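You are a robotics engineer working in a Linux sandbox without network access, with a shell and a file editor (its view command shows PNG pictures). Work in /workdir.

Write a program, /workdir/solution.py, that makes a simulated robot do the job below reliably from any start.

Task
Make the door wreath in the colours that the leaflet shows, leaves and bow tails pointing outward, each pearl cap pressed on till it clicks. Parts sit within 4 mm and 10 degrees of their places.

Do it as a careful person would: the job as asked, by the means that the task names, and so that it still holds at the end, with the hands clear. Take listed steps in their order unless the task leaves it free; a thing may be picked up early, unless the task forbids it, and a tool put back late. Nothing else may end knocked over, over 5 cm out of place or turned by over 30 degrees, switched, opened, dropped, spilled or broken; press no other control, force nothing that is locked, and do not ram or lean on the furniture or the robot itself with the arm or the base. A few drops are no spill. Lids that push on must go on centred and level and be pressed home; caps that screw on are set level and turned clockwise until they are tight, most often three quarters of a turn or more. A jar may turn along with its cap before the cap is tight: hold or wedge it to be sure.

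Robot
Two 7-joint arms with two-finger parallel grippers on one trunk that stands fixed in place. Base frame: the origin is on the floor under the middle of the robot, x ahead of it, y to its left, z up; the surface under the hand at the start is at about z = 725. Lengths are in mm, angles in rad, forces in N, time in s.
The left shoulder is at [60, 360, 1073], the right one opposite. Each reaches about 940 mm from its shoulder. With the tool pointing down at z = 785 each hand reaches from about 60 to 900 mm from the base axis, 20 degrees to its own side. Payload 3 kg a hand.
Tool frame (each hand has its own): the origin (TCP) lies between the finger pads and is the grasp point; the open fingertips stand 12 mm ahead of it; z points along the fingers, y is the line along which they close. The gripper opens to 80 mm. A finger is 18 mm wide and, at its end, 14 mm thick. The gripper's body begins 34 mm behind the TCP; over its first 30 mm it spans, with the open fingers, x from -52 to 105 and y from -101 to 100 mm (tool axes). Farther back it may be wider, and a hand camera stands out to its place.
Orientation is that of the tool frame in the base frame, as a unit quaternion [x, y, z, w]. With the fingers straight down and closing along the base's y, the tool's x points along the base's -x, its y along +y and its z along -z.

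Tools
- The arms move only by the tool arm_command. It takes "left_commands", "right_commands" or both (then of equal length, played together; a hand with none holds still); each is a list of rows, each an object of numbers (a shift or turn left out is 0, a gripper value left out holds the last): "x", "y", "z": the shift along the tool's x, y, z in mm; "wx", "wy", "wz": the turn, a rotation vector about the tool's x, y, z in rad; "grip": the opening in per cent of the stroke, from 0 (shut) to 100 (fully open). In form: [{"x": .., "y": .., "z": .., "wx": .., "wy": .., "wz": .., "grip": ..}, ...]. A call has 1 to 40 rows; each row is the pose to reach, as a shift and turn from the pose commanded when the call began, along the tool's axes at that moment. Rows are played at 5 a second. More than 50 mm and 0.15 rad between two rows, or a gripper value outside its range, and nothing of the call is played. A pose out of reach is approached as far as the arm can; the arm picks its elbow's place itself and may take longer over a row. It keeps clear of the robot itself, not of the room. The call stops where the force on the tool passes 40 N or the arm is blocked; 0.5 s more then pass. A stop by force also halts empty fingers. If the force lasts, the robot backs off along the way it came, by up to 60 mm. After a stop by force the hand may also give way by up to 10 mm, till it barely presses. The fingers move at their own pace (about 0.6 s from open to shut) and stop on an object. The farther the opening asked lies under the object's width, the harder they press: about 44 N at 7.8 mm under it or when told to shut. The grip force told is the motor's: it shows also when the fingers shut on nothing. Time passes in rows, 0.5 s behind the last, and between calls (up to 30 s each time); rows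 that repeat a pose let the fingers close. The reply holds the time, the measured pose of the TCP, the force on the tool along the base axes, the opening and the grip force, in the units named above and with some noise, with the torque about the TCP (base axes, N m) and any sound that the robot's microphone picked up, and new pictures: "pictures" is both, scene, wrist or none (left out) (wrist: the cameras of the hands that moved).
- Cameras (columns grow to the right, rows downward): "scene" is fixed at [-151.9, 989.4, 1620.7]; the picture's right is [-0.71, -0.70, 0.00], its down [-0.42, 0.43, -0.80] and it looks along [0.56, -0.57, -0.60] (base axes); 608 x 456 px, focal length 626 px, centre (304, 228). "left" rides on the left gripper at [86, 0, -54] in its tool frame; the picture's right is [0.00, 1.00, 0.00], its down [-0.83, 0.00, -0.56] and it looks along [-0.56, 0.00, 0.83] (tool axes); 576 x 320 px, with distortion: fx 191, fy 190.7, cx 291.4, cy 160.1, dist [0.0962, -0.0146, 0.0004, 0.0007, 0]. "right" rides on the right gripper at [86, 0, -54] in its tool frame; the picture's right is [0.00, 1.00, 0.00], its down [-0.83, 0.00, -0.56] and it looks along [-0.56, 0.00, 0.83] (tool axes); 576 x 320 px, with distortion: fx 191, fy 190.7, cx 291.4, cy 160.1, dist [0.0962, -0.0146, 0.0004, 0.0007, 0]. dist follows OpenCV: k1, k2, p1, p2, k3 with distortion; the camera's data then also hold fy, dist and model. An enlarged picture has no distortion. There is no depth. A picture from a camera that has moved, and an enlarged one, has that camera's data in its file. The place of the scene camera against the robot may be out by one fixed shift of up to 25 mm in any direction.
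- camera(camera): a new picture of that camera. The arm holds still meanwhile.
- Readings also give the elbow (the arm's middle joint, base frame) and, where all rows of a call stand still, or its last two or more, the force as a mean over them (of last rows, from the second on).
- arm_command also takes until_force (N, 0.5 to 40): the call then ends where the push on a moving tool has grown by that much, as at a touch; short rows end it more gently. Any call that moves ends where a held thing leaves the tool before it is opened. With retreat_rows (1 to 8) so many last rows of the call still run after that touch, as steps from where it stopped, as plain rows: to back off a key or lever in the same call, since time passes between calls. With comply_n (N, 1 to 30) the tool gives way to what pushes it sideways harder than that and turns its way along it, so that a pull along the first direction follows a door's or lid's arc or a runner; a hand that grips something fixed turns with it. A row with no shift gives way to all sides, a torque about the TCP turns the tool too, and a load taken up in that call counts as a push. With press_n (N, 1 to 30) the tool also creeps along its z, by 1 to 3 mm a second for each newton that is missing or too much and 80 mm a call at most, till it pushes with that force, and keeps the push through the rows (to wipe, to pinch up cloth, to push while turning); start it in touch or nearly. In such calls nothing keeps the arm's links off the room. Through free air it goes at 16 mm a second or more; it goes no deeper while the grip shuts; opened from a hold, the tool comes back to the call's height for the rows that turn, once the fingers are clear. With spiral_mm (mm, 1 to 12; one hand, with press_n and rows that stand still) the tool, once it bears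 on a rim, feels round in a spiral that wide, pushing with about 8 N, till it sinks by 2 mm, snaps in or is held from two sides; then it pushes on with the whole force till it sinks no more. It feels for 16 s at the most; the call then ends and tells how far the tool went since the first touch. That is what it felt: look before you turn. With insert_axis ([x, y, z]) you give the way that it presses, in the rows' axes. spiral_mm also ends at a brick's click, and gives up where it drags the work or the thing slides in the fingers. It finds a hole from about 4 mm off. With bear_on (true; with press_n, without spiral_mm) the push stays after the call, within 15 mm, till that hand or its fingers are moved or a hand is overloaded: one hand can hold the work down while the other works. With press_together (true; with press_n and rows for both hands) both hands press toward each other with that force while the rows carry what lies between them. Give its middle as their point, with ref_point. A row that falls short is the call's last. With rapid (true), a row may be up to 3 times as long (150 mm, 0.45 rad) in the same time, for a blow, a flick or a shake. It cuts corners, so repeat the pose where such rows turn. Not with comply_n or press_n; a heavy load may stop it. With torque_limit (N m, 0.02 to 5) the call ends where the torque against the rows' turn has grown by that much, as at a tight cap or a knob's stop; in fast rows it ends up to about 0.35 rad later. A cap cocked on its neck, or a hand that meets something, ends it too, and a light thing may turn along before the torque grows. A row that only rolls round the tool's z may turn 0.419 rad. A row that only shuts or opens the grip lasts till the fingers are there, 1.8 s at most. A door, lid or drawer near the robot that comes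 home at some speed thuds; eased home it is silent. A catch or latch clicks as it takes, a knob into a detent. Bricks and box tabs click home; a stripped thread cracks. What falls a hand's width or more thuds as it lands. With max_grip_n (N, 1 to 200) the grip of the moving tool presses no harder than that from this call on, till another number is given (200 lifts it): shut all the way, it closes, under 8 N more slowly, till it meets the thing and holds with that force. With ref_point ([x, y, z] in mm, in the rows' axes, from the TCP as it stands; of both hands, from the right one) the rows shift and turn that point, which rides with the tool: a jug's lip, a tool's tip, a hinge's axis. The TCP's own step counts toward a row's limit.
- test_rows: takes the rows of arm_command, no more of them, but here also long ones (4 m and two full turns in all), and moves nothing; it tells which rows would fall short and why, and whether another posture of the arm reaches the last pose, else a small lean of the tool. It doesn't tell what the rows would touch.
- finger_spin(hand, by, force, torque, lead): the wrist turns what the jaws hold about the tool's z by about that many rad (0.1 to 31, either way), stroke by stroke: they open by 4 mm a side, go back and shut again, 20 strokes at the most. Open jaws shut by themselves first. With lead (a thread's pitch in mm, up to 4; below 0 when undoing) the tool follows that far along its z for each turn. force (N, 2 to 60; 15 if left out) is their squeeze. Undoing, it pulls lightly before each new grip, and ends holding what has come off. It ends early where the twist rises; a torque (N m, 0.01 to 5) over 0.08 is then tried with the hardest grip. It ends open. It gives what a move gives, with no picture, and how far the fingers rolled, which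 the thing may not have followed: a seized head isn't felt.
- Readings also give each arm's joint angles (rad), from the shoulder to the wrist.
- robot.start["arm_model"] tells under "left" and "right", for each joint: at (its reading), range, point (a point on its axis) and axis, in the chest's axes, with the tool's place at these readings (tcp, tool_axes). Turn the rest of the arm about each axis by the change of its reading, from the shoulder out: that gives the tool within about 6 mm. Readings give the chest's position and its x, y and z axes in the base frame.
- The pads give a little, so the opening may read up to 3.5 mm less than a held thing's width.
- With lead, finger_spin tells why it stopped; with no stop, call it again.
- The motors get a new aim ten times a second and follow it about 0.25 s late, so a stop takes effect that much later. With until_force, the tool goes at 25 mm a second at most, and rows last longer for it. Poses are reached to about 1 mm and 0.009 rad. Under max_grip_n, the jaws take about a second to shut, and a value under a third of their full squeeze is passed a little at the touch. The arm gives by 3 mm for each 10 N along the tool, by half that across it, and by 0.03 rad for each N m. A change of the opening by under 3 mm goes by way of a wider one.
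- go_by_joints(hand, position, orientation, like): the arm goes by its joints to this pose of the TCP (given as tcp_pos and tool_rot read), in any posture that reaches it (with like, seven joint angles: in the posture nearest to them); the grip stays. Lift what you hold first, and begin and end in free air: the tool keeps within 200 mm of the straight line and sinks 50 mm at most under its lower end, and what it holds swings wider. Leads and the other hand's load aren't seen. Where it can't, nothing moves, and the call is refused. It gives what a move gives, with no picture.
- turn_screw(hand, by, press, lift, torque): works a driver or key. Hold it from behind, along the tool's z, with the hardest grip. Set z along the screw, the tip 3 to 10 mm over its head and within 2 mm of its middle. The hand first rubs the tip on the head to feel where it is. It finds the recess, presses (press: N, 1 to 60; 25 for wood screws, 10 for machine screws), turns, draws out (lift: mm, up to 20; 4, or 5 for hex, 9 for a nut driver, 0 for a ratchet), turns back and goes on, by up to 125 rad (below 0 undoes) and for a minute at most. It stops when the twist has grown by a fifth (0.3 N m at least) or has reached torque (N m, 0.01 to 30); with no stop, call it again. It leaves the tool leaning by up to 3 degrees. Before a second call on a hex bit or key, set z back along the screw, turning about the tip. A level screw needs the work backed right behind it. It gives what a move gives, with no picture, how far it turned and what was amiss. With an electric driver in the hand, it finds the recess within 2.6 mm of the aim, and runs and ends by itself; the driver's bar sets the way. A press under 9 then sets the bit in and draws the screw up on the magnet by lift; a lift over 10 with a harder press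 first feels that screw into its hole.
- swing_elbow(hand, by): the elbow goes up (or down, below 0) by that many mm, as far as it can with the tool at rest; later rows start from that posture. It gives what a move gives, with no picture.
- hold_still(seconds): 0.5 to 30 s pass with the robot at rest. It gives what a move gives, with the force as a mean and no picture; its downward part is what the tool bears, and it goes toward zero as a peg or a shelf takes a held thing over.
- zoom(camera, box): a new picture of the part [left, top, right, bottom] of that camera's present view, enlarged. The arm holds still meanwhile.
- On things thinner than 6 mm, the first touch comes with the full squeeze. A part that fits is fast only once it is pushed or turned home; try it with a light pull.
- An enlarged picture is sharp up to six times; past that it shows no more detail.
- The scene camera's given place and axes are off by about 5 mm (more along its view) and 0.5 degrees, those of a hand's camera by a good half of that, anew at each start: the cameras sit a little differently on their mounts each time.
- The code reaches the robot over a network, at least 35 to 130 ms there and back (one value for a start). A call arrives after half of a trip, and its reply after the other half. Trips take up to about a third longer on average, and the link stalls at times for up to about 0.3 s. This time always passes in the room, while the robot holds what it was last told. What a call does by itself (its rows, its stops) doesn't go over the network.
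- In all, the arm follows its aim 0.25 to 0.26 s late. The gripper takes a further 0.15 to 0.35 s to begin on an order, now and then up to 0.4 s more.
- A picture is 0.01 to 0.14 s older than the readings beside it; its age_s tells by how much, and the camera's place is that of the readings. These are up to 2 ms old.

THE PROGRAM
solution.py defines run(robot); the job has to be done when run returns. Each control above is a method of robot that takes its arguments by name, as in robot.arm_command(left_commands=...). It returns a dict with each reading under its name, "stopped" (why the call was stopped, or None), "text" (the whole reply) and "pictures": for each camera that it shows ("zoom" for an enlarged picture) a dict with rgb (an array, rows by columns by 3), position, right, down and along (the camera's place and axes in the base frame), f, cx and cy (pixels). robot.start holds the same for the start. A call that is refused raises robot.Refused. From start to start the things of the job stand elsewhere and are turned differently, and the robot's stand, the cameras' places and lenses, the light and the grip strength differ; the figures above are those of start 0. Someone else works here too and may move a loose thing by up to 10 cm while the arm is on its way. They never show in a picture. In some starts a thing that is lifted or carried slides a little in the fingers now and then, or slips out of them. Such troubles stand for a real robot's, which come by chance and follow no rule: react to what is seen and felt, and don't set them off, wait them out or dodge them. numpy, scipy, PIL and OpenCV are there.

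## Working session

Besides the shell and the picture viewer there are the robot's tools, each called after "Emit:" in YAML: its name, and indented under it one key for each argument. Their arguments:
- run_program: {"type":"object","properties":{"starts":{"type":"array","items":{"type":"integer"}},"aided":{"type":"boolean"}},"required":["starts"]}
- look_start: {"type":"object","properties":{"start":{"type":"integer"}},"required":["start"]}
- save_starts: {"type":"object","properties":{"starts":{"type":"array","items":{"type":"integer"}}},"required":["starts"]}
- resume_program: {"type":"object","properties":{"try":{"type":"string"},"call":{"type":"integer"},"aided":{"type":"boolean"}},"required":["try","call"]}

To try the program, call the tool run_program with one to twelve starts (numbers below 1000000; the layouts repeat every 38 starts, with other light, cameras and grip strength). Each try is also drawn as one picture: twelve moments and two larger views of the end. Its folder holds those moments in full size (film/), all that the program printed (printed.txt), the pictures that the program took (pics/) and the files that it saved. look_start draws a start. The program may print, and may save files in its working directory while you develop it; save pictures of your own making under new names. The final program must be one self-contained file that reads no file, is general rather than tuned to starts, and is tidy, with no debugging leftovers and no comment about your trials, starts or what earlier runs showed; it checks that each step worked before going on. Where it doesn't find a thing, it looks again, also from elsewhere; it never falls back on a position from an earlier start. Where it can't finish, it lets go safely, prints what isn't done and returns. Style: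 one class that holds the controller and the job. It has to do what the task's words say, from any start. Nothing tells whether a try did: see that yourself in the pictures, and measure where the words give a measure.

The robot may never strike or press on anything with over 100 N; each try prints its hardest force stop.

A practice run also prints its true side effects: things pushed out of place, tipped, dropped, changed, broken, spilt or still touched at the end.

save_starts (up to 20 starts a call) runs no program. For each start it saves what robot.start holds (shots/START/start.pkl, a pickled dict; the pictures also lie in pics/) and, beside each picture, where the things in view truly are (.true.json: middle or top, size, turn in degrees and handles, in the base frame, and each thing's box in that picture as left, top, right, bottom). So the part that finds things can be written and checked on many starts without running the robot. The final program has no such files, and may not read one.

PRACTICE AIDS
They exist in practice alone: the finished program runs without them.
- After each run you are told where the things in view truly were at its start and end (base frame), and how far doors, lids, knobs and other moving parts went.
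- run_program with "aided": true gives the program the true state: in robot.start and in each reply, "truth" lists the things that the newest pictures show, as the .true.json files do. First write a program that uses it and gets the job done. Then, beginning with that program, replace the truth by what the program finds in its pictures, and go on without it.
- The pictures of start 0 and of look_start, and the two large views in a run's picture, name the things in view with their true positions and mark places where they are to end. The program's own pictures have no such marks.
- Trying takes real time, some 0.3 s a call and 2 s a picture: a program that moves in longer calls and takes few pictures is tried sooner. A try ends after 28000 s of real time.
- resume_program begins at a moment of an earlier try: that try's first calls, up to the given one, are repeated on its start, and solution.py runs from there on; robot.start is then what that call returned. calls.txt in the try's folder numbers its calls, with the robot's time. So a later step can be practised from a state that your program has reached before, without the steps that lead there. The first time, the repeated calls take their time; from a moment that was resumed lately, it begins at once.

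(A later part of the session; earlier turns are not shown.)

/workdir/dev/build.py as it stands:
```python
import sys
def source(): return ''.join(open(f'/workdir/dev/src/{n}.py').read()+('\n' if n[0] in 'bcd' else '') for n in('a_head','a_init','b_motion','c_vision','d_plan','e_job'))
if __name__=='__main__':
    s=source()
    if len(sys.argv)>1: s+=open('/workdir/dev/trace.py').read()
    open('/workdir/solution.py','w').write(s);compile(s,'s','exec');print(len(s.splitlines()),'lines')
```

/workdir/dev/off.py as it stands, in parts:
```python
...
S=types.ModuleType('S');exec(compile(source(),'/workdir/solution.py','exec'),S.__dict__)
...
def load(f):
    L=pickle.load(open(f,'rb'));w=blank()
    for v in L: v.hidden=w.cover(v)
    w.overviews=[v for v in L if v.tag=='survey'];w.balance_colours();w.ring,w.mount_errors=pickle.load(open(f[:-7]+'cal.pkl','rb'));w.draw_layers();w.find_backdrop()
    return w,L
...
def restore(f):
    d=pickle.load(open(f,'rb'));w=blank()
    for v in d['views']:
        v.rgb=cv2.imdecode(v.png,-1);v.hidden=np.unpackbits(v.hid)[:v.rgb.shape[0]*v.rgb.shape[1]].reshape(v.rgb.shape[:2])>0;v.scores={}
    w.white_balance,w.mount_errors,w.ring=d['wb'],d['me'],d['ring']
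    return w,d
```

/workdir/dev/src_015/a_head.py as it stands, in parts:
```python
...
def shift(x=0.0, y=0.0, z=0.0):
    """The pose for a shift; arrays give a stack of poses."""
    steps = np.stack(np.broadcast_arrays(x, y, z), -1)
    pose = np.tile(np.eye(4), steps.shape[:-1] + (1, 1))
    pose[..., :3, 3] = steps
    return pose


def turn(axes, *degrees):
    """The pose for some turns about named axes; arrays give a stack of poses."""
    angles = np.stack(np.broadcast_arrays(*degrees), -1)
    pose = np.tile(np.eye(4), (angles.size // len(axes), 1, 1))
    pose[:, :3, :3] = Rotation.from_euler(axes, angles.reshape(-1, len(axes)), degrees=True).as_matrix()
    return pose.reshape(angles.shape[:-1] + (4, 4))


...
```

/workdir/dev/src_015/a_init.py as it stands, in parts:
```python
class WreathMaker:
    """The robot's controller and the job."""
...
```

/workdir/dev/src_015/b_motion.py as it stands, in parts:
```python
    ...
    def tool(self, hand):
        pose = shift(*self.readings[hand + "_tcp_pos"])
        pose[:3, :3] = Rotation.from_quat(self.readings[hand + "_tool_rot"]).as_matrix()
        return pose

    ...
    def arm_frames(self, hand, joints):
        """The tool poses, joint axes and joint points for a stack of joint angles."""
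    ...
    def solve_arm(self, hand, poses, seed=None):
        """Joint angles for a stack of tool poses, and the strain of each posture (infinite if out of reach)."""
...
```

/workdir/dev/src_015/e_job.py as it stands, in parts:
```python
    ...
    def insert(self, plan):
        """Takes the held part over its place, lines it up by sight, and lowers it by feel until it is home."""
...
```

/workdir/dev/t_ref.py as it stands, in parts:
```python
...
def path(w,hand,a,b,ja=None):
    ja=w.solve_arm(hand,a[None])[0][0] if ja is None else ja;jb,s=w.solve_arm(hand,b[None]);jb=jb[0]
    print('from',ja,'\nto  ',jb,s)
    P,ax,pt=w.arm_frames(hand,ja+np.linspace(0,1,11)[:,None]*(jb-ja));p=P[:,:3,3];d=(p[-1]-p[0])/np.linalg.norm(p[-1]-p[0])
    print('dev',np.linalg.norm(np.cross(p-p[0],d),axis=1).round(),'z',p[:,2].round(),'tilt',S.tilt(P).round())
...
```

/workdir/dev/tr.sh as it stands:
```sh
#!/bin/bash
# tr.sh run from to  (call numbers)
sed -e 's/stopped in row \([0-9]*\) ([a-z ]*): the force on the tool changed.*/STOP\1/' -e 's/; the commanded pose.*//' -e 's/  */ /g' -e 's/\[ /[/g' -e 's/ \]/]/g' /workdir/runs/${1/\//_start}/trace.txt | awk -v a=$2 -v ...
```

Emit:
run_program:
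  starts: [2,12,15,16,17,18,21,24,26,28,29,31]
  aided: true

```text
start 2: the program ran to its end; ended at 1164 s after 637 calls; force stops 0; side effects: none; picture: runs/015_start2/film.png
truly, at the start (base frame, mm): wreath ring middle [654.0, 126.0, 741.0], turned -177.0 degrees; pink blossom middle [392.0, 429.0, 733.0], turned 155.0 degrees; leaf sprig middle [464.0, 28.0, 733.0], turned -130.0 degrees; yellow blossom middle [620.0, 679.0, 733.0], turned 57.0 degrees; leaf sprig middle [584.0, -315.0, 739.0], turned -136.0 degrees; purple blossom middle [755.0, 392.0, 741.0], turned -169.0 degrees; leaf sprig middle [894.0, -244.0, 733.0], turned 46.0 degrees; purple blossom middle [700.0, 526.0, 741.0], turned 83.0 degrees; leaf sprig middle [543.0, -214.0, 741.0], turned 166.0 degrees; yellow blossom middle [375.0, 230.0, 733.0], turned -81.0 degrees; leaf sprig middle [549.0, -94.0, 741.0], turned -99.0 degrees; pink blossom middle [470.0, 130.0, 733.0], turned 115.0 degrees; leaf sprig middle [719.0, -150.0, 741.0], turned 66.0 degrees; ribbon bow middle [623.0, -167.0, 748.0], turned 74.0 degrees; pearl cap middle [465.0, 542.0, 734.0], turned 37.0 degrees; pearl cap middle [857.0, 520.0, 734.0], turned -8.0 degrees
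truly, at the end (base frame, mm): wreath ring middle [649.0, 122.0, 741.0], turned -176.0 degrees; pink blossom middle [723.0, 203.0, 747.0], turned 162.0 degrees; leaf sprig middle [746.0, 68.0, 752.0], turned -125.0 degrees; yellow blossom middle [747.0, 120.0, 747.0], turned -10.0 degrees; leaf sprig middle [693.0, 246.0, 752.0], turned -22.0 degrees; purple blossom middle [698.0, 49.0, 747.0], turned 179.0 degrees; leaf sprig middle [591.0, 239.0, 752.0], turned 29.0 degrees; purple blossom middle [611.0, 43.0, 747.0], turned 8.0 degrees; leaf sprig middle [561.0, 56.0, 752.0], turned 132.0 degrees; yellow blossom middle [554.0, 107.0, 747.0], turned -104.0 degrees; leaf sprig middle [763.0, 169.0, 752.0], turned -73.0 degrees; pink blossom middle [567.0, 193.0, 747.0], turned 144.0 degrees; leaf sprig middle [532.0, 155.0, 752.0], turned 81.0 degrees; ribbon bow middle [641.0, 253.0, 752.0], turned -176.0 degrees; pearl cap middle [723.0, 203.0, 759.0], turned -1.0 degrees; pearl cap middle [612.0, 43.0, 759.0], turned -142.0 degrees
The wreath is done.

start 12: the program did not end by itself; ended at 150 s after 93 calls; force stops 0; side effects: none; picture: runs/015_start12/film.png
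truly, at the start (base frame, mm): wreath ring middle [671.0, 79.0, 741.0], turned -91.0 degrees; pink blossom middle [451.0, 550.0, 733.0], turned -151.0 degrees; leaf sprig middle [806.0, -134.0, 733.0], turned 17.0 degrees; yellow blossom middle [757.0, 538.0, 739.0], turned 77.0 degrees; leaf sprig middle [776.0, -219.0, 737.0], turned 89.0 degrees; purple blossom middle [790.0, 259.0, 738.0], turned 104.0 degrees; leaf sprig middle [696.0, -432.0, 733.0], turned 83.0 degrees; purple blossom middle [436.0, 458.0, 733.0], turned 159.0 degrees; leaf sprig middle [507.0, -94.0, 733.0], turned 121.0 degrees; yellow blossom middle [596.0, 410.0, 741.0], turned -159.0 degrees; leaf sprig middle [397.0, -37.0, 733.0], turned -38.0 degrees; pink blossom middle [666.0, 331.0, 741.0], turned -180.0 degrees; leaf sprig middle [737.0, -340.0, 742.0], turned 144.0 degrees; ribbon bow middle [610.0, -197.0, 748.0], turned -133.0 degrees; pearl cap middle [876.0, 356.0, 734.0], turned -42.0 degrees; pearl cap middle [783.0, 397.0, 742.0], turned -166.0 degrees
truly, at the end (base frame, mm): wreath ring middle [671.0, 79.0, 741.0], turned -91.0 degrees; pink blossom middle [451.0, 550.0, 733.0], turned -151.0 degrees; leaf sprig middle [806.0, -134.0, 733.0], turned 17.0 degrees; yellow blossom middle [757.0, 538.0, 739.0], turned 77.0 degrees; leaf sprig middle [776.0, -219.0, 737.0], turned 89.0 degrees; purple blossom middle [790.0, 259.0, 738.0], turned 104.0 degrees; leaf sprig middle [696.0, -432.0, 733.0], turned 83.0 degrees; purple blossom middle [436.0, 458.0, 733.0], turned 159.0 degrees; leaf sprig middle [507.0, -94.0, 733.0], turned 121.0 degrees; yellow blossom middle [596.0, 410.0, 741.0], turned -159.0 degrees; leaf sprig middle [397.0, -37.0, 733.0], turned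 -38.0 degrees; pink blossom middle [666.0, 331.0, 741.0], turned -180.0 degrees; leaf sprig middle [737.0, -340.0, 742.0], turned 144.0 degrees; ribbon bow middle [610.0, -197.0, 748.0], turned -133.0 degrees; pearl cap middle [876.0, 356.0, 734.0], turned -42.0 degrees; pearl cap middle [783.0, 397.0, 742.0], turned -166.0 degrees

start 15: the program ran to its end; ended at 1344 s after 783 calls; force stops 1, the hardest at 44 N; side effects: none; picture: runs/015_start15/film.png
truly, at the start (base frame, mm): wreath ring middle [603.0, 10.0, 741.0], turned -1.0 degrees; pink blossom middle [695.0, 492.0, 737.0], turned -103.0 degrees; leaf sprig middle [558.0, -383.0, 741.0], turned -172.0 degrees; yellow blossom middle [411.0, 312.0, 733.0], turned -107.0 degrees; leaf sprig middle [629.0, -312.0, 745.0], turned -4.0 degrees; purple blossom middle [851.0, 363.0, 733.0], turned 100.0 degrees; leaf sprig middle [690.0, -444.0, 734.0], turned 66.0 degrees; purple blossom middle [340.0, 450.0, 733.0], turned 55.0 degrees; leaf sprig middle [394.0, -247.0, 733.0], turned -39.0 degrees; yellow blossom middle [420.0, 151.0, 733.0], turned -148.0 degrees; leaf sprig middle [563.0, -277.0, 746.0], turned -102.0 degrees; pink blossom middle [600.0, 246.0, 741.0], turned -94.0 degrees; leaf sprig middle [866.0, -295.0, 733.0], turned -125.0 degrees; ribbon bow middle [833.0, -381.0, 740.0], turned 83.0 degrees; pearl cap middle [754.0, 171.0, 734.0], turned -109.0 degrees; pearl cap middle [464.0, 379.0, 734.0], turned -44.0 degrees
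truly, at the end (base frame, mm): wreath ring middle [668.0, 38.0, 741.0], turned 0.0 degrees; pink blossom middle [745.0, -38.0, 747.0], turned -159.0 degrees; leaf sprig middle [615.0, -82.0, 752.0], turned 154.0 degrees; yellow blossom middle [764.0, 46.0, 747.0], turned -167.0 degrees; leaf sprig middle [575.0, 99.0, 752.0], turned 51.0 degrees; purple blossom middle [711.0, 114.0, 747.0], turned 64.0 degrees; leaf sprig middle [551.0, -1.0, 752.0], turned 102.0 degrees; purple blossom middle [624.0, 116.0, 747.0], turned 54.0 degrees; leaf sprig middle [760.0, 98.0, 752.0], turned -52.0 degrees; yellow blossom middle [570.0, 47.0, 747.0], turned -134.0 degrees; leaf sprig middle [717.0, -83.0, 752.0], turned -155.0 degrees; pink blossom middle [589.0, -37.0, 747.0], turned -142.0 degrees; leaf sprig middle [782.0, -3.0, 752.0], turned -103.0 degrees; ribbon bow middle [666.0, -91.0, 754.0], turned 0.0 degrees; pearl cap middle [588.0, -37.0, 759.0], turned -110.0 degrees; pearl cap middle [711.0, 114.0, 759.0], turned -65.0 degrees
getting ready: the ring doesn't look as expected
yellow blossom: the left arm was stopped: stopped (left hand): the force on the tool passed its limit at 44 N (the readings are from after the stop); the commanded pose is now the measured one
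yellow blossom: it isn't where it was
red bow: it slipped in the fingers
The wreath is done.

start 16: the program ran to its end; ended at 1205 s after 685 calls; force stops 0; side effects: none; picture: runs/015_start16/film.png
truly, at the start (base frame, mm): wreath ring middle [665.0, 68.0, 741.0], turned -91.0 degrees; pink blossom middle [711.0, 428.0, 741.0], turned -19.0 degrees; leaf sprig middle [476.0, -2.0, 733.0], turned -51.0 degrees; yellow blossom middle [547.0, 334.0, 741.0], turned 33.0 degrees; leaf sprig middle [768.0, -146.0, 737.0], turned 102.0 degrees; purple blossom middle [859.0, 340.0, 733.0], turned 24.0 degrees; leaf sprig middle [503.0, -321.0, 733.0], turned 136.0 degrees; purple blossom middle [800.0, 607.0, 733.0], turned 70.0 degrees; leaf sprig middle [645.0, -176.0, 741.0], turned 90.0 degrees; yellow blossom middle [400.0, 121.0, 733.0], turned -47.0 degrees; leaf sprig middle [538.0, -110.0, 739.0], turned -39.0 degrees; pink blossom middle [640.0, 522.0, 741.0], turned 79.0 degrees; leaf sprig middle [672.0, -318.0, 741.0], turned -177.0 degrees; ribbon bow middle [742.0, -235.0, 748.0], turned -155.0 degrees; pearl cap middle [791.0, 320.0, 734.0], turned 71.0 degrees; pearl cap middle [465.0, 128.0, 734.0], turned 5.0 degrees
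truly, at the end (base frame, mm): wreath ring middle [664.0, 68.0, 741.0], turned -91.0 degrees; pink blossom middle [590.0, 147.0, 747.0], turned -53.0 degrees; leaf sprig middle [726.0, 160.0, 752.0], turned -40.0 degrees; yellow blossom middle [675.0, 165.0, 747.0], turned 16.0 degrees; leaf sprig middle [543.0, 20.0, 752.0], turned 115.0 degrees; purple blossom middle [740.0, 24.0, 747.0], turned 34.0 degrees; leaf sprig middle [623.0, -46.0, 752.0], turned 166.0 degrees; purple blossom middle [742.0, 111.0, 747.0], turned 25.0 degrees; leaf sprig middle [545.0, 122.0, 752.0], turned 63.0 degrees; yellow blossom middle [672.0, -30.0, 747.0], turned -78.0 degrees; leaf sprig middle [627.0, 185.0, 752.0], turned 12.0 degrees; pink blossom middle [587.0, -9.0, 747.0], turned 50.0 degrees; leaf sprig middle [723.0, -25.0, 752.0], turned -142.0 degrees; ribbon bow middle [534.0, 70.0, 754.0], turned -91.0 degrees; pearl cap middle [587.0, -8.0, 759.0], turned 53.0 degrees; pearl cap middle [671.0, -29.0, 759.0], turned -37.0 degrees
white pearl: it isn't where it was
white pearl: it isn't where it was
The wreath is done.

start 17: the program ran to its end; ended at 1435 s after 848 calls; force stops 1, the hardest at 40 N; side effects: none; picture: runs/015_start17/film.png
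truly, at the start (base frame, mm): wreath ring middle [627.0, 136.0, 741.0], turned -92.0 degrees; pink blossom middle [412.0, 366.0, 733.0], turned -86.0 degrees; leaf sprig middle [663.0, -76.0, 746.0], turned 20.0 degrees; yellow blossom middle [573.0, 324.0, 741.0], turned -19.0 degrees; leaf sprig middle [663.0, -419.0, 733.0], turned 118.0 degrees; purple blossom middle [864.0, 391.0, 733.0], turned -38.0 degrees; leaf sprig middle [888.0, -249.0, 733.0], turned -79.0 degrees; purple blossom middle [627.0, 511.0, 741.0], turned 78.0 degrees; leaf sprig middle [654.0, -198.0, 741.0], turned 65.0 degrees; yellow blossom middle [785.0, 498.0, 738.0], turned -147.0 degrees; leaf sprig middle [560.0, -43.0, 741.0], turned 94.0 degrees; pink blossom middle [683.0, 345.0, 741.0], turned 169.0 degrees; leaf sprig middle [531.0, -335.0, 733.0], turned 136.0 degrees; ribbon bow middle [764.0, -385.0, 740.0], turned -59.0 degrees; pearl cap middle [620.0, 594.0, 734.0], turned 28.0 degrees; pearl cap middle [682.0, 668.0, 734.0], turned 144.0 degrees
truly, at the end (base frame, mm): wreath ring middle [595.0, 175.0, 741.0], turned -102.0 degrees; pink blossom middle [537.0, 268.0, 747.0], turned -64.0 degrees; leaf sprig middle [487.0, 250.0, 752.0], turned 53.0 degrees; yellow blossom middle [624.0, 269.0, 747.0], turned -55.0 degrees; leaf sprig middle [579.0, 296.0, 752.0], turned 1.0 degrees; purple blossom middle [679.0, 203.0, 747.0], turned 15.0 degrees; leaf sprig middle [673.0, 254.0, 752.0], turned -50.0 degrees; purple blossom middle [661.0, 117.0, 747.0], turned 79.0 degrees; leaf sprig middle [532.0, 70.0, 752.0], turned 155.0 degrees; yellow blossom middle [583.0, 78.0, 747.0], turned -148.0 degrees; leaf sprig middle [467.0, 150.0, 752.0], turned 104.0 degrees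; pink blossom middle [505.0, 115.0, 747.0], turned 94.0 degrees; leaf sprig middle [635.0, 72.0, 752.0], turned -153.0 degrees; ribbon bow middle [468.0, 201.0, 754.0], turned -102.0 degrees; pearl cap middle [537.0, 267.0, 759.0], turned -18.0 degrees; pearl cap middle [661.0, 117.0, 759.0], turned 74.0 degrees
purple blossom: it slipped in the fingers
red bow: it slipped in the fingers
red bow: the ring isn't where it was
The wreath is done.

start 18: the program ran to its end; ended at 1293 s after 710 calls; force stops 0; side effects: none; picture: runs/015_start18/film.png
truly, at the start (base frame, mm): wreath ring middle [603.0, 146.0, 741.0], turned -83.0 degrees; pink blossom middle [582.0, 439.0, 741.0], turned 95.0 degrees; leaf sprig middle [667.0, -415.0, 733.0], turned -91.0 degrees; yellow blossom middle [786.0, 658.0, 733.0], turned -113.0 degrees; leaf sprig middle [468.0, -90.0, 733.0], turned -100.0 degrees; purple blossom middle [822.0, 561.0, 733.0], turned -74.0 degrees; leaf sprig middle [608.0, -48.0, 741.0], turned 83.0 degrees; purple blossom middle [755.0, 344.0, 741.0], turned 174.0 degrees; leaf sprig middle [719.0, -169.0, 746.0], turned -137.0 degrees; yellow blossom middle [698.0, 436.0, 741.0], turned 154.0 degrees; leaf sprig middle [866.0, -345.0, 733.0], turned -6.0 degrees; pink blossom middle [918.0, 404.0, 733.0], turned -126.0 degrees; leaf sprig middle [690.0, -53.0, 748.0], turned 160.0 degrees; ribbon bow middle [798.0, -174.0, 748.0], turned 72.0 degrees; pearl cap middle [540.0, 501.0, 742.0], turned 93.0 degrees; pearl cap middle [402.0, 510.0, 734.0], turned 167.0 degrees
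truly, at the end (base frame, mm): wreath ring middle [601.0, 148.0, 741.0], turned -83.0 degrees; pink blossom middle [515.0, 216.0, 747.0], turned 76.0 degrees; leaf sprig middle [475.0, 185.0, 752.0], turned 71.0 degrees; yellow blossom middle [621.0, 53.0, 747.0], turned -130.0 degrees; leaf sprig middle [649.0, 248.0, 752.0], turned -32.0 degrees; purple blossom middle [682.0, 115.0, 747.0], turned -139.0 degrees; leaf sprig middle [487.0, 83.0, 752.0], turned 123.0 degrees; purple blossom middle [672.0, 201.0, 747.0], turned 153.0 degrees; leaf sprig middle [575.0, 29.0, 752.0], turned 174.0 degrees; yellow blossom middle [597.0, 246.0, 747.0], turned 144.0 degrees; leaf sprig middle [547.0, 258.0, 752.0], turned 20.0 degrees; pink blossom middle [534.0, 62.0, 747.0], turned 178.0 degrees; leaf sprig middle [672.0, 64.0, 752.0], turned -134.0 degrees; ribbon bow middle [472.0, 133.0, 754.0], turned -83.0 degrees; pearl cap middle [516.0, 217.0, 759.0], turned 50.0 degrees; pearl cap middle [671.0, 201.0, 759.0], turned 82.0 degrees
pink blossom: it isn't where it was
The wreath is done.

start 21: the program ran to its end; ended at 1626 s after 768 calls; force stops 0; side effects: none; picture: runs/015_start21/film.png
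truly, at the start (base frame, mm): wreath ring middle [566.0, 138.0, 741.0], turned -80.0 degrees; pink blossom middle [925.0, 478.0, 733.0], turned 71.0 degrees; leaf sprig middle [809.0, 52.0, 733.0], turned 15.0 degrees; yellow blossom middle [482.0, 419.0, 733.0], turned -134.0 degrees; leaf sprig middle [806.0, -122.0, 741.0], turned -17.0 degrees; purple blossom middle [774.0, 406.0, 741.0], turned -126.0 degrees; leaf sprig middle [922.0, -243.0, 733.0], turned -79.0 degrees; purple blossom middle [661.0, 514.0, 741.0], turned 57.0 degrees; leaf sprig middle [861.0, -350.0, 733.0], turned -176.0 degrees; yellow blossom middle [484.0, 589.0, 733.0], turned -1.0 degrees; leaf sprig middle [685.0, -83.0, 746.0], turned 177.0 degrees; pink blossom middle [648.0, 386.0, 741.0], turned -61.0 degrees; leaf sprig middle [592.0, -291.0, 741.0], turned -10.0 degrees; ribbon bow middle [406.0, -91.0, 740.0], turned 35.0 degrees; pearl cap middle [652.0, 659.0, 734.0], turned -42.0 degrees; pearl cap middle [606.0, 323.0, 742.0], turned 27.0 degrees
truly, at the end (base frame, mm): wreath ring middle [566.0, 136.0, 741.0], turned -81.0 degrees; pink blossom middle [962.0, 504.0, 733.0], turned -17.0 degrees; leaf sprig middle [611.0, 238.0, 752.0], turned -30.0 degrees; yellow blossom middle [560.0, 235.0, 747.0], turned -152.0 degrees; leaf sprig middle [509.0, 245.0, 752.0], turned 22.0 degrees; purple blossom middle [649.0, 106.0, 747.0], turned -137.0 degrees; leaf sprig middle [639.0, 54.0, 752.0], turned -133.0 degrees; purple blossom middle [634.0, 192.0, 747.0], turned -25.0 degrees; leaf sprig middle [455.0, 68.0, 752.0], turned 124.0 degrees; yellow blossom middle [589.0, 42.0, 747.0], turned -67.0 degrees; leaf sprig middle [544.0, 17.0, 752.0], turned 176.0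 degrees; pink blossom middle [502.0, 48.0, 747.0], turned -120.0 degrees; leaf sprig middle [439.0, 169.0, 752.0], turned 73.0 degrees; ribbon bow middle [438.0, 117.0, 754.0], turned -81.0 degrees; pearl cap middle [648.0, 106.0, 759.0], turned -130.0 degrees; pearl cap middle [560.0, 235.0, 759.0], turned 25.0 degrees
pink blossom: it slipped in the fingers
pink blossom: no hand can take it
pink blossom: no hand can take it
pink blossom: no hand can take it
pink blossom: no hand can take it
pink blossom: no hand can take it
pink blossom: no hand can take it
pink blossom: no hand can take it
pink blossom: no hand can take it
pink blossom: no hand can take it
pink blossom: no hand can take it
white pearl: it isn't where it was
pink blossom: no hand can take it
pink blossom: no hand can take it
pink blossom: no hand can take it
pink blossom: no hand can take it
pink blossom: no hand can take it
pink blossom: no hand can take it
pink blossom: no hand can take it
pink blossom: no hand can take it
pink blossom: no hand can take it
Not done: pink blossom, white pearl

start 24: the program ran to its end; ended at 1193 s after 681 calls; force stops 0; side effects: none; picture: runs/015_start24/film.png
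truly, at the start (base frame, mm): wreath ring middle [658.0, 31.0, 741.0], turned -90.0 degrees; pink blossom middle [628.0, 494.0, 733.0], turned -97.0 degrees; leaf sprig middle [621.0, -157.0, 741.0], turned 83.0 degrees; yellow blossom middle [646.0, 297.0, 741.0], turned -164.0 degrees; leaf sprig middle [563.0, -353.0, 741.0], turned -12.0 degrees; purple blossom middle [400.0, 43.0, 733.0], turned -64.0 degrees; leaf sprig middle [734.0, -135.0, 736.0], turned -9.0 degrees; purple blossom middle [387.0, 327.0, 733.0], turned 71.0 degrees; leaf sprig middle [576.0, -512.0, 733.0], turned -97.0 degrees; yellow blossom middle [774.0, 453.0, 738.0], turned 138.0 degrees; leaf sprig middle [858.0, -251.0, 733.0], turned -67.0 degrees; pink blossom middle [855.0, 323.0, 733.0], turned -156.0 degrees; leaf sprig middle [804.0, -154.0, 733.0], turned 20.0 degrees; ribbon bow middle [341.0, -56.0, 740.0], turned -107.0 degrees; pearl cap middle [595.0, 391.0, 742.0], turned 179.0 degrees; pearl cap middle [336.0, 433.0, 734.0], turned 11.0 degrees
truly, at the end (base frame, mm): wreath ring middle [657.0, 31.0, 741.0], turned -90.0 degrees; pink blossom middle [580.0, 109.0, 747.0], turned -171.0 degrees; leaf sprig middle [537.0, -21.0, 752.0], turned 116.0 degrees; yellow blossom middle [664.0, 129.0, 747.0], turned -163.0 degrees; leaf sprig middle [717.0, -61.0, 752.0], turned -141.0 degrees; purple blossom middle [733.0, -12.0, 747.0], turned -26.0 degrees; leaf sprig middle [616.0, 147.0, 752.0], turned 13.0 degrees; purple blossom middle [732.0, 75.0, 747.0], turned 26.0 degrees; leaf sprig middle [617.0, -84.0, 752.0], turned 167.0 degrees; yellow blossom middle [666.0, -66.0, 747.0], turned 43.0 degrees; leaf sprig middle [716.0, 124.0, 752.0], turned -38.0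 degrees; pink blossom middle [582.0, -47.0, 747.0], turned 172.0 degrees; leaf sprig middle [536.0, 82.0, 752.0], turned 65.0 degrees; ribbon bow middle [527.0, 31.0, 754.0], turned -90.0 degrees; pearl cap middle [580.0, 109.0, 759.0], turned 168.0 degrees; pearl cap middle [733.0, -12.0, 759.0], turned 63.0 degrees
purple blossom: it slipped in the fingers
The wreath is done.

start 26: the program ran to its end; ended at 1166 s after 633 calls; force stops 0; side effects: none; picture: runs/015_start26/film.png
truly, at the start (base frame, mm): wreath ring middle [588.0, 29.0, 741.0], turned -12.0 degrees; pink blossom middle [699.0, 411.0, 741.0], turned -91.0 degrees; leaf sprig middle [544.0, -378.0, 741.0], turned -106.0 degrees; yellow blossom middle [706.0, 561.0, 733.0], turned 112.0 degrees; leaf sprig middle [602.0, -174.0, 741.0], turned -59.0 degrees; purple blossom middle [544.0, 555.0, 733.0], turned -28.0 degrees; leaf sprig middle [767.0, -376.0, 740.0], turned -156.0 degrees; purple blossom middle [625.0, 404.0, 741.0], turned -85.0 degrees; leaf sprig middle [786.0, -120.0, 733.0], turned 126.0 degrees; yellow blossom middle [793.0, 354.0, 736.0], turned -73.0 degrees; leaf sprig middle [827.0, -466.0, 733.0], turned 4.0 degrees; pink blossom middle [885.0, 342.0, 733.0], turned 135.0 degrees; leaf sprig middle [459.0, -266.0, 733.0], turned 75.0 degrees; ribbon bow middle [617.0, -327.0, 748.0], turned 79.0 degrees; pearl cap middle [444.0, 427.0, 734.0], turned -177.0 degrees; pearl cap middle [724.0, 229.0, 742.0], turned -163.0 degrees
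truly, at the end (base frame, mm): wreath ring middle [585.0, 30.0, 741.0], turned -12.0 degrees; pink blossom middle [646.0, -60.0, 747.0], turned -171.0 degrees; leaf sprig middle [690.0, -33.0, 752.0], turned -115.0 degrees; yellow blossom middle [491.0, 58.0, 747.0], turned 36.0 degrees; leaf sprig middle [688.0, 69.0, 752.0], turned -63.0 degrees; purple blossom middle [558.0, 114.0, 747.0], turned -76.0 degrees; leaf sprig middle [611.0, -98.0, 752.0], turned -166.0 degrees; purple blossom middle [643.0, 96.0, 747.0], turned -127.0 degrees; leaf sprig middle [510.0, -77.0, 752.0], turned 142.0 degrees; yellow blossom middle [682.0, 18.0, 747.0], turned -119.0 degrees; leaf sprig middle [506.0, 107.0, 752.0], turned 40.0 degrees; pink blossom middle [493.0, -29.0, 747.0], turned 87.0 degrees; leaf sprig middle [464.0, 15.0, 752.0], turned 91.0 degrees; ribbon bow middle [558.0, -98.0, 754.0], turned -12.0 degrees; pearl cap middle [646.0, -61.0, 759.0], turned 167.0 degrees; pearl cap middle [493.0, -29.0, 759.0], turned 176.0 degrees
The wreath is done.

start 28: the program ran to its end; ended at 1823 s after 820 calls; force stops 0; side effects: none; picture: runs/015_start28/film.png
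truly, at the start (base frame, mm): wreath ring middle [651.0, 147.0, 741.0], turned -81.0 degrees; pink blossom middle [381.0, 448.0, 733.0], turned -79.0 degrees; leaf sprig middle [374.0, -68.0, 733.0], turned 88.0 degrees; yellow blossom middle [539.0, 648.0, 733.0], turned 102.0 degrees; leaf sprig middle [592.0, -253.0, 748.0], turned -60.0 degrees; purple blossom middle [556.0, 418.0, 741.0], turned -171.0 degrees; leaf sprig middle [593.0, -346.0, 735.0], turned -24.0 degrees; purple blossom middle [670.0, 614.0, 733.0], turned -105.0 degrees; leaf sprig middle [910.0, -191.0, 733.0], turned -13.0 degrees; yellow blossom middle [791.0, 570.0, 737.0], turned 167.0 degrees; leaf sprig middle [914.0, -281.0, 733.0], turned -167.0 degrees; pink blossom middle [629.0, 505.0, 741.0], turned 1.0 degrees; leaf sprig middle [520.0, -304.0, 739.0], turned 179.0 degrees; ribbon bow middle [639.0, -125.0, 748.0], turned 95.0 degrees; pearl cap middle [421.0, 252.0, 734.0], turned 97.0 degrees; pearl cap middle [346.0, 311.0, 734.0], turned -81.0 degrees
truly, at the end (base frame, mm): wreath ring middle [651.0, 147.0, 741.0], turned -81.0 degrees; pink blossom middle [587.0, 58.0, 747.0], turned -59.0 degrees; leaf sprig middle [629.0, 27.0, 752.0], turned 176.0 degrees; yellow blossom middle [644.0, 245.0, 747.0], turned 86.0 degrees; leaf sprig middle [725.0, 65.0, 752.0], turned -133.0 degrees; purple blossom middle [720.0, 202.0, 747.0], turned 155.0 degrees; leaf sprig middle [540.0, 78.0, 752.0], turned 125.0 degrees; purple blossom middle [733.0, 116.0, 747.0], turned -137.0 degrees; leaf sprig middle [696.0, 248.0, 752.0], turned -30.0 degrees; yellow blossom middle [674.0, 52.0, 747.0], turned 172.0 degrees; leaf sprig middle [594.0, 256.0, 752.0], turned 22.0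 degrees; pink blossom middle [563.0, 213.0, 747.0], turned -42.0 degrees; leaf sprig middle [524.0, 180.0, 752.0], turned 73.0 degrees; ribbon bow middle [522.0, 127.0, 754.0], turned -81.0 degrees; pearl cap middle [674.0, 53.0, 759.0], turned 98.0 degrees; pearl cap middle [644.0, 245.0, 759.0], turned -29.0 degrees
purple blossom: it can't be made out in the fingers
white pearl: it slipped in the fingers
The wreath is done.

start 29: the program ran to its end; ended at 1461 s after 642 calls; force stops 0; side effects: none; picture: runs/015_start29/film.png
truly, at the start (base frame, mm): wreath ring middle [541.0, 23.0, 741.0], turned -92.0 degrees; pink blossom middle [859.0, 324.0, 733.0], turned -26.0 degrees; leaf sprig middle [749.0, 49.0, 733.0], turned -18.0 degrees; yellow blossom middle [729.0, 573.0, 733.0], turned 168.0 degrees; leaf sprig middle [904.0, -251.0, 733.0], turned 22.0 degrees; purple blossom middle [798.0, -69.0, 733.0], turned -78.0 degrees; leaf sprig middle [569.0, -475.0, 733.0], turned 180.0 degrees; purple blossom middle [378.0, 381.0, 733.0], turned -148.0 degrees; leaf sprig middle [675.0, -272.0, 741.0], turned 96.0 degrees; yellow blossom middle [787.0, 461.0, 738.0], turned 137.0 degrees; leaf sprig middle [745.0, -279.0, 741.0], turned -170.0 degrees; pink blossom middle [477.0, 319.0, 733.0], turned -166.0 degrees; leaf sprig middle [565.0, -155.0, 738.0], turned -3.0 degrees; ribbon bow middle [527.0, -272.0, 740.0], turned 104.0 degrees; pearl cap middle [446.0, 186.0, 734.0], turned 75.0 degrees; pearl cap middle [521.0, 535.0, 734.0], turned 164.0 degrees
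truly, at the end (base frame, mm): wreath ring middle [539.0, 24.0, 741.0], turned -92.0 degrees; pink blossom middle [461.0, -51.0, 747.0], turned -71.0 degrees; leaf sprig middle [503.0, 142.0, 752.0], turned 11.0 degrees; yellow blossom middle [551.0, 122.0, 747.0], turned 135.0 degrees; leaf sprig middle [420.0, 80.0, 752.0], turned 63.0 degrees; purple blossom middle [617.0, 67.0, 747.0], turned -96.0 degrees; leaf sprig middle [496.0, -89.0, 752.0], turned 166.0 degrees; purple blossom middle [614.0, -20.0, 747.0], turned -147.0 degrees; leaf sprig middle [418.0, -23.0, 752.0], turned 114.0 degrees; yellow blossom middle [545.0, -73.0, 747.0], turned 101.0 degrees; leaf sprig middle [597.0, -69.0, 752.0], turned -143.0 degrees; pink blossom middle [466.0, 106.0, 747.0], turned -172.0 degrees; leaf sprig middle [602.0, 116.0, 752.0], turned -40.0 degrees; ribbon bow middle [410.0, 28.0, 754.0], turned -91.0 degrees; pearl cap middle [545.0, -73.0, 759.0], turned 26.0 degrees; pearl cap middle [615.0, -21.0, 759.0], turned 124.0 degrees
The wreath is done.

start 31: the program ran to its end; ended at 1274 s after 701 calls; force stops 1, the hardest at 40 N; side effects: none; picture: runs/015_start31/film.png
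truly, at the start (base frame, mm): wreath ring middle [678.0, 34.0, 741.0], turned -180.0 degrees; pink blossom middle [578.0, 388.0, 741.0], turned 35.0 degrees; leaf sprig middle [805.0, -457.0, 733.0], turned 11.0 degrees; yellow blossom middle [459.0, 450.0, 733.0], turned -150.0 degrees; leaf sprig middle [705.0, -339.0, 741.0], turned -109.0 degrees; purple blossom middle [753.0, 268.0, 741.0], turned -118.0 degrees; leaf sprig middle [583.0, -372.0, 741.0], turned -91.0 degrees; purple blossom middle [646.0, 281.0, 741.0], turned -128.0 degrees; leaf sprig middle [928.0, -366.0, 733.0], turned -109.0 degrees; yellow blossom middle [587.0, 571.0, 733.0], turned -58.0 degrees; leaf sprig middle [519.0, -320.0, 737.0], turned 96.0 degrees; pink blossom middle [496.0, -15.0, 733.0], turned -16.0 degrees; leaf sprig middle [361.0, -141.0, 733.0], turned -142.0 degrees; ribbon bow middle [545.0, -506.0, 740.0], turned -86.0 degrees; pearl cap middle [468.0, 554.0, 734.0], turned 167.0 degrees; pearl cap middle [411.0, 94.0, 734.0], turned 121.0 degrees
truly, at the end (base frame, mm): wreath ring middle [679.0, 34.0, 741.0], turned -180.0 degrees; pink blossom middle [757.0, 109.0, 747.0], turned -21.0 degrees; leaf sprig middle [564.0, 74.0, 752.0], turned 77.0 degrees; yellow blossom middle [582.0, 25.0, 747.0], turned 133.0 degrees; leaf sprig middle [772.0, -26.0, 752.0], turned -129.0 degrees; purple blossom middle [636.0, -43.0, 747.0], turned -115.0 degrees; leaf sprig middle [628.0, 154.0, 752.0], turned 26.0 degrees; purple blossom middle [723.0, -42.0, 747.0], turned 175.0 degrees; leaf sprig middle [731.0, 154.0, 752.0], turned -26.0 degrees; yellow blossom middle [778.0, 26.0, 747.0], turned -133.0 degrees; leaf sprig middle [587.0, -27.0, 752.0], turned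 129.0 degrees; pink blossom middle [601.0, 110.0, 747.0], turned 22.0 degrees; leaf sprig middle [795.0, 74.0, 752.0], turned -77.0 degrees; ribbon bow middle [680.0, 164.0, 754.0], turned 180.0 degrees; pearl cap middle [777.0, 25.0, 759.0], turned 61.0 degrees; pearl cap middle [582.0, 25.0, 759.0], turned 121.0 degrees
purple blossom: the grip is 11 mm wide
white pearl: it doesn't seem to be home
The wreath is done.
```

```bash
cd /workdir; python dev/sm.py 015 | cut -c1-1500; echo; ls runs/015_start12 runs/015_start12/fits; cat runs/015_start12/printed.txt; tail -n 5 runs/015_start12/trace.txt | cut -c1-250;  tail -n 3 runs/015_start12/calls.txt | cut -c1-250
```

```text
runs/015_start12:
calls.txt
film
film.png
fits
pics
printed.txt
solution.py
trace.txt

runs/015_start12/fits:
001.pkl
001_fit_leaflet.jpg
002.pkl
002_map.png
  fit 1 fit_leaflet q0.18 [ 5.4  1.3  0.   0.  -0.  -0.3] 
STOCK #48 [656.  78. 725.] y89 t0 leaflet [849.4  79.4 725. ] y1 t0 wall [ 500. -560.  725.] y-90 t0 [6, 1, 6, 2, 4, 2] [0. 0. 0. 0. 0. 0.] [0. 0. 0. 0. 0. 0.]
91 148.6 s go_by_joints
92 149.7 s hold_still
93 149.9 s zoomTraceback (most recent call last):
  File "/workdir/dev/sm.py", line 27, in <module>
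    out,last=summary(d);plain=[l for l in out if re.fullmatch(r'(\w{3} #\d+ [lr]-?\d (i|ip\*|i\*)|get SURVEY SURVEY|che|cle)',l)]
             ~~~~~~~^^^
  File "/workdir/dev/sm.py", line 23, in summary
    return out,last
               ^^^^
UnboundLocalError: cannot access local variable 'last' where it is not associated with a value
```

```bash
cd /workdir; dev/tr.sh 015/15 412 432; echo; dev/tr.sh 015/17 667 748
```

```text
-- #413 yellow blossom True clock 698 cpu 92
 fit 69 locate yellow [411.4 311.5 737.] q0.92 [411.2 312. 725.5] y-137 t1 low 725.3 truth-fit [-0.2 0.2 0.1] y-107.0 t0
PLAN #420 yellow left to 4 cost 0.5 w 52 tilt 1/0 grasp [0. 0. 17.] y90 t180 target [765.6 44.7 738.8] y42 t0
 #421 pick/set_opening l [432.2 292. 801.4] F [0.7 -0.2 -0.7] w 63.2 
 #422 travel/swing l [350.3 267.5 758.1] F [0.6 0. -0.6] w 63.2 stopped (left hand): the force on the tool passed its limit at 44 N (the readings are from after the stop)
TROUBLE #422 yellow blossom: the left arm was stopped: stopped (left hand): the force on the tool passed its limit at 44 N (the readings are from after the stop)
-- #422 yellow blossom False clock 717 cpu 95
PLAN #422 yellow left to 4 cost 0.5 w 52 tilt 1/0 grasp [-0. -0. 17.] y-150 t180 target [765.6 44.7 738.8] y-78 t0
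 #423 pick/set_opening l [350.7 267.7 758.2] F [-0.7 0.1 -0.6] w 63.2 
 fit 70 pick q0.35 [0. 0. 0. 0. -0.1 0.] truth-fit [2.8 -9.8 0.1] y-118.0 t0
 fit 71 pick q0.05 [-0.1 0.2 0. -0. -0.1 0.1] truth-fit [2.5 -9.7 0.] y-118.0 t0
TROUBLE #427 yellow blossom: it isn't where it was ['move_a_part', 'carry', 'pick']
-- #427 yellow blossom False clock 725 cpu 97
 fit 72 locate yellow [411.2 312.1 733.5] q0.90 [413.3 301.6 724.8] y32 t1 low 724.6 truth-fit [0.8 0.1 0.8] y-118.0 t0

PLAN #667 red right to 0 cost 0.1 w 16 tilt 1/0 grasp [-0. 0. 16.8] y180 t180 target [508.5 137.6 750.8] y88 t0
 #668 pick/set_opening r [757.3 -378.7 805.6] F [-0.3 -0.5 0.2] w 28.0 
 fit 143 pick q0.93 [-0.1 0. -0.1 -0.2 -0.1 -0.] truth-fit [0.5 -0.4 -0.4] y-59.0 t0
 fit 144 pick q0.98 [-0.1 0.1 -0. -0. -0.2 -0.] truth-fit [0.5 -0.3 -0.4] y-59.0 t0
 #672 pick/slide r [777.1 -376.4 754.3] F [0.1 -1. -0.1] w 28.0 
 #673 <genexpr>/set_opening r [777.1 -376.4 754.2] F [0.9 0.1 0.6] w 15.3 
 #674 pick/slide r [778.8 -376.5 799.2] F [-0.1 0.3 0.6] w 15.3 
 #675 travel/swing r [508.5 122.5 872.9] F [0.4 0.5 -1.2] w 0.2 stopped (right hand): the held thing left the tool
 #677 lose_hold/set_opening r [508.7 122.2 872.7] F [0.6 0.2 -0.6] w 15.1 
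 #678 lose_hold/slide r [507.4 122.1 917.2] F [-0.4 -0.1 0.1] w 15.1 
TROUBLE #678 red bow: it slipped in the fingers ['move_a_part', 'carry', 'insert', 'travel', 'swing', 'call', 'lose_hold']
-- #678 red bow False clock 1201 cpu 143
STOCK #725 [608.5 134.9 725.] y88 t0 leaflet [835.8 127.4 725.] y-5 t0 wall [500. -516. 725.] y-90 t0 [0, 1, 0, 0, 0, 0] [-0.9 1.6 2.9 0. 0. 0.1] [2.7 0.3 4.6 -0.1 0. 0.2]
 fit 146 locate red [638.3 -9.7 737.] q0.87 [649.4 -12.8 738.7] y97 t28 low 724.8 truth-fit [-0. 0.5 -0.1] y-83.0 t27
PLAN #731 red left to 0 cost 0.4 w 16 tilt 23/5 grasp [-0.7 0. 16.8] y-0 t175 target [508.5 137.6 750.8] y88 t0
 #732 pick/set_opening l [389.9 479.9 1169.9] F [0.4 0.9 0.3] w 28.3 
 fit 147 pick q0.69 [0.2 -0.1 -0.3 0.4 -0.4 0.3] truth-fit [-0.1 0.4 0.1] y-83.0 t27
 fit 148 pick q0.74 [0.1 -0.1 -0.6 0.6 -0.5 0.6] truth-fit [-0.3 0.7 0.4] y-83.0 t27
 #737 pick/slide l [649.6 -6.1 754.3] F [-0.7 -0.2 -0.2] w 28.3 
 #738 <genexpr>/set_opening l [649.6 -6.1 754.4] F [0. -0.4 0.] w 15.3 
 #739 pick/slide l [648.4 -7. 798.5] F [-0.5 -0.6 -2.1] w 15.3 
 #740 travel/swing l [508.8 177.1 962.4] F [-0.5 0.9 -0.5] w 15.3 heard: thud
 #741 travel/swing l [508.3 137. 802.6] F [-0.2 0.4 0.1] w 15.3 
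 fit 149 measure_held q0.95 [-0.2 -0. -0.5 0.8 0.3 -0.6] truth-fit [0.2 0.2 0.1] y-91.0 t1
 fit 150 follow_ring q0.00 [0. 0. 0. 0. -0. -0.] 
 fit 151 follow_ring q0.01 [1.4 1.7 0. -0. -0. -0.4] 
TROUBLE #745 red bow: the ring isn't where it was ['move_a_part', 'carry', 'insert', 'follow_ring']
-- #745 red bow False clock 1289 cpu 151
 #746 travel/swing l [643.7 8.5 868.4] F [0.5 0.8 -0.3] w 15.3 
 #747 travel/swing l [648.9 -5.4 799.1] F [0.1 -1. -0.3] w 15.3 
 #748 put_down/slide l [649.8 -5.2 760.8] F [-0.2 -0.2 -0.4] w 15.3 
```

```bash
cd /workdir; dev/tr.sh 015/21 295 367; grep -n "^42[0-3] \|^41[0-9] " runs/015_start15/calls.txt
```

```text
PLAN #301 pink left to -2 cost 3.9 w 52 tilt 32/30 grasp [2.6 -1.5 19.2] y150 t150 target [477.8 203. 738.8] y108 t0
 #302 pick/set_opening l [900. 473.4 827.3] F [0.4 -0.1 0.4] w 63.6 
 fit 58 pick q0.80 [0. -0. 0.2 -0.2 -0.2 -0.1] truth-fit [0.4 0.7 -0.1] y71.0 t0
 fit 59 pick q0.80 [-0.3 0.1 1.2 -0.2 -0.2 -0.1] truth-fit [0.1 0.6 -1.3] y71.0 t0
 #307 pick/slide l [921.5 477.5 744.9] F [0.4 -0.2 0.] w 63.6 
 #308 <genexpr>/set_opening l [921.5 477.5 744.1] F [-0.7 -0.3 -0.3] w 49.7 
 #309 pick/slide l [920.6 477.2 788.4] F [-0.5 0.2 -0.7] w 49.7 
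 #310 travel/swing l [910. 473.9 849.4] F [-0.1 -0.1 0.9] w 0.2 stopped (left hand): the held thing left the tool
 #312 lose_hold/set_opening l [910.2 473.4 848.9] F [0.4 0.3 0.6] w 49.8 
 #313 lose_hold/slide l [910.6 474.1 893.9] F [0.1 -0.5 0.8] w 49.8 
TROUBLE #313 pink blossom: it slipped in the fingers ['move_a_part', 'carry', 'insert', 'travel', 'swing', 'call', 'lose_hold']
-- #313 pink blossom False clock 581 cpu 76
STOCK #359 [552.2 136.2 725.] y99 t0 leaflet [857.6 139.2 725.] y-0 t0 wall [500. -518. 725.] y-90 t0 [0, 1, 6, 1, 2, 2] [0.4 0.4 3. 0.1 -0.3 0.] [-0.5 -0.2 12.7 0.4 0.2 -0.]
 fit 61 locate pink [950.5 504.8 737.] q0.90 [962.1 504.3 725.4] y14 t2 low 725.0 truth-fit [-0. -0.6 0.2] y-17.0 t0
PLAN #366 pink NONE
PLAN #366 pink NONE
TROUBLE #366 pink blossom: no hand can take it ['move_a_part', 'carry', 'free_part']
-- #366 pink blossom False clock 653 cpu 101
 fit 62 locate pink [961.9 504.3 733.4] q0.95 [962.1 504.3 725.6] y-106 t2 low 725.1 truth-fit [-0. 0. 0.] y-17.0 t0
410:410 694.8 s arm_command
411:411 697.0 s arm_command
412:412 698.0 s hold_still
413:413 698.1 s zoom
414:414 702.0 s go_by_joints
415:415 704.3 s go_by_joints
416:416 705.4 s hold_still
417:417 705.4 s zoom
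418:418 708.7 s go_by_joints
419:419 709.7 s hold_still
420:420 709.8 s zoom
421:421 713.6 s arm_command
422:422 717.3 s go_by_joints
423:423 719.7 s arm_command
```

```bash
cd /workdir; ls runs/015_start15 runs/015_start15/pics | head -20; ls runs/015_start15/pics | wc -l; f=$(ls runs/015_start15/pics/*.json | sed -n 100p); echo $f; head -c 700 $f; echo; ls runs/015_start15/film
```

```text
runs/015_start15:
calls.txt
film
film.png
fits
pics
printed.txt
solution.py
trace.txt

runs/015_start15/pics:
000_left.json
000_left.png
000_right.json
000_right.png
000_scene.json
000_scene.png
005_left.json
005_left.png
008_left.json
408
runs/015_start15/pics/388_zoom.json
{"position": [704.0, 228.0, 859.1], "right": [-0.2, -0.9798, 0.0008], "down": [-0.8079, 0.1654, 0.5656], "along": [-0.5543, 0.1125, -0.8247], "f": 599.8, "cx": 296.1, "cy": 99.0, "age_s": 0.036}
00_0s.png
01_34s.png
02_91s.png
03_137s.png
04_204s.png
05_319s.png
06_447s.png
07_695s.png
08_816s.png
09_955s.png
10_1177s.png
11_1344s.png
```

```bash
cd /workdir; cat > dev/t_hit.py <<'EOF'
import sys;sys.path.insert(0,'/workdir/dev')
from off import *
w,d=restore('runs/015_start15/fits/069.pkl')
w=S.WreathMaker(types.SimpleNamespace(start=pickle.load(open('shots/15/start.pkl','rb'))))
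for v in d['views']: print(v.tool, w.solve_arm('left',v.tool[None]))
A=d['views'][-1].tool
part=S.shift(411.2,312,725.5)@S.turn('z',-137)
g=S.shift(0,0,17)@S.turn('z',90)@S.turn('y',180)
for gg in (S.shift(0,0,17)@S.turn('z',-90)@S.DOWN,S.shift(0,0,17)@S.turn('z',90)@S.DOWN):
    print(gg[:2,0]); B=part@gg@S.shift(z=-45)
    a=w.solve_arm('left',A[None])[0][0];b,s=w.solve_arm('left',B[None]);b=b[0];print(a,b,s)
    for t in np.linspace(0,1,11): print(w.arm_frames('left',(a+t*(b-a))[None])[0][0,:3,3])
print(w.robot.start['arm_model']['left']['range'])
EOF
python dev/t_hit.py
```

```text
[[ -0.93   0.14  -0.34 462.2 ]
 [  0.13   0.99   0.05 304.3 ]
 [  0.34   0.    -0.94 816.3 ]
 [  0.     0.     0.     1.  ]] (array([[ 0.14,  0.26, -0.  ,  2.46, -0.  ,  0.77,  0.  ]]), array([0.]))
[[ -0.14  -0.93  -0.34 432.2 ]
 [ -0.99   0.13   0.04 292.  ]
 [  0.     0.34  -0.94 801.4 ]
 [  0.     0.     0.     1.  ]] (array([[0.17, 0.25, 0.  , 2.54, 0.02, 0.7 , 1.59]]), array([0.01]))
[-0.  1.]
[0.17 0.25 0.   2.54 0.02 0.7  1.59] [-0.49  0.24  0.45  2.8  -0.68  0.17 -3.33] [0.58]
[432.2 292.  801.4]
[432.01 301.52 797.18]
[431.54 309.27 793.56]
[430.75 315.28 790.53]
[429.59 319.56 788.1 ]
[427.98 322.14 786.28]
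[425.88 323.08 785.1 ]
[423.21 322.45 784.59]
[419.92 320.32 784.79]
[415.93 316.8  785.75]
[411.2 312.  787.5]
[-0. -1.]
[0.17 0.25 0.   2.54 0.02 0.7  1.59] [ 0.14  0.2  -0.    2.84 -0.    0.11 -0.68] [0.43]
[432.2 292.  801.4]
[430.87 294.24 797.95]
[429.39 296.43 794.96]
[427.73 298.57 792.43]
[425.91 300.66 790.35]
[423.92 302.69 788.73]
[421.75 304.67 787.57]
[419.39 306.59 786.87]
[416.85 308.46 786.62]
[414.12 310.26 786.83]
[411.2 312.  787.5]
[[-2.86234, 2.86234], [-1.72788, 1.72788], [-2.86234, 2.86234], [0.10472, 3.03687], [-2.86234, 2.86234], [-0.57596, 3.12414], [-3.64774, 2.07694]]
```

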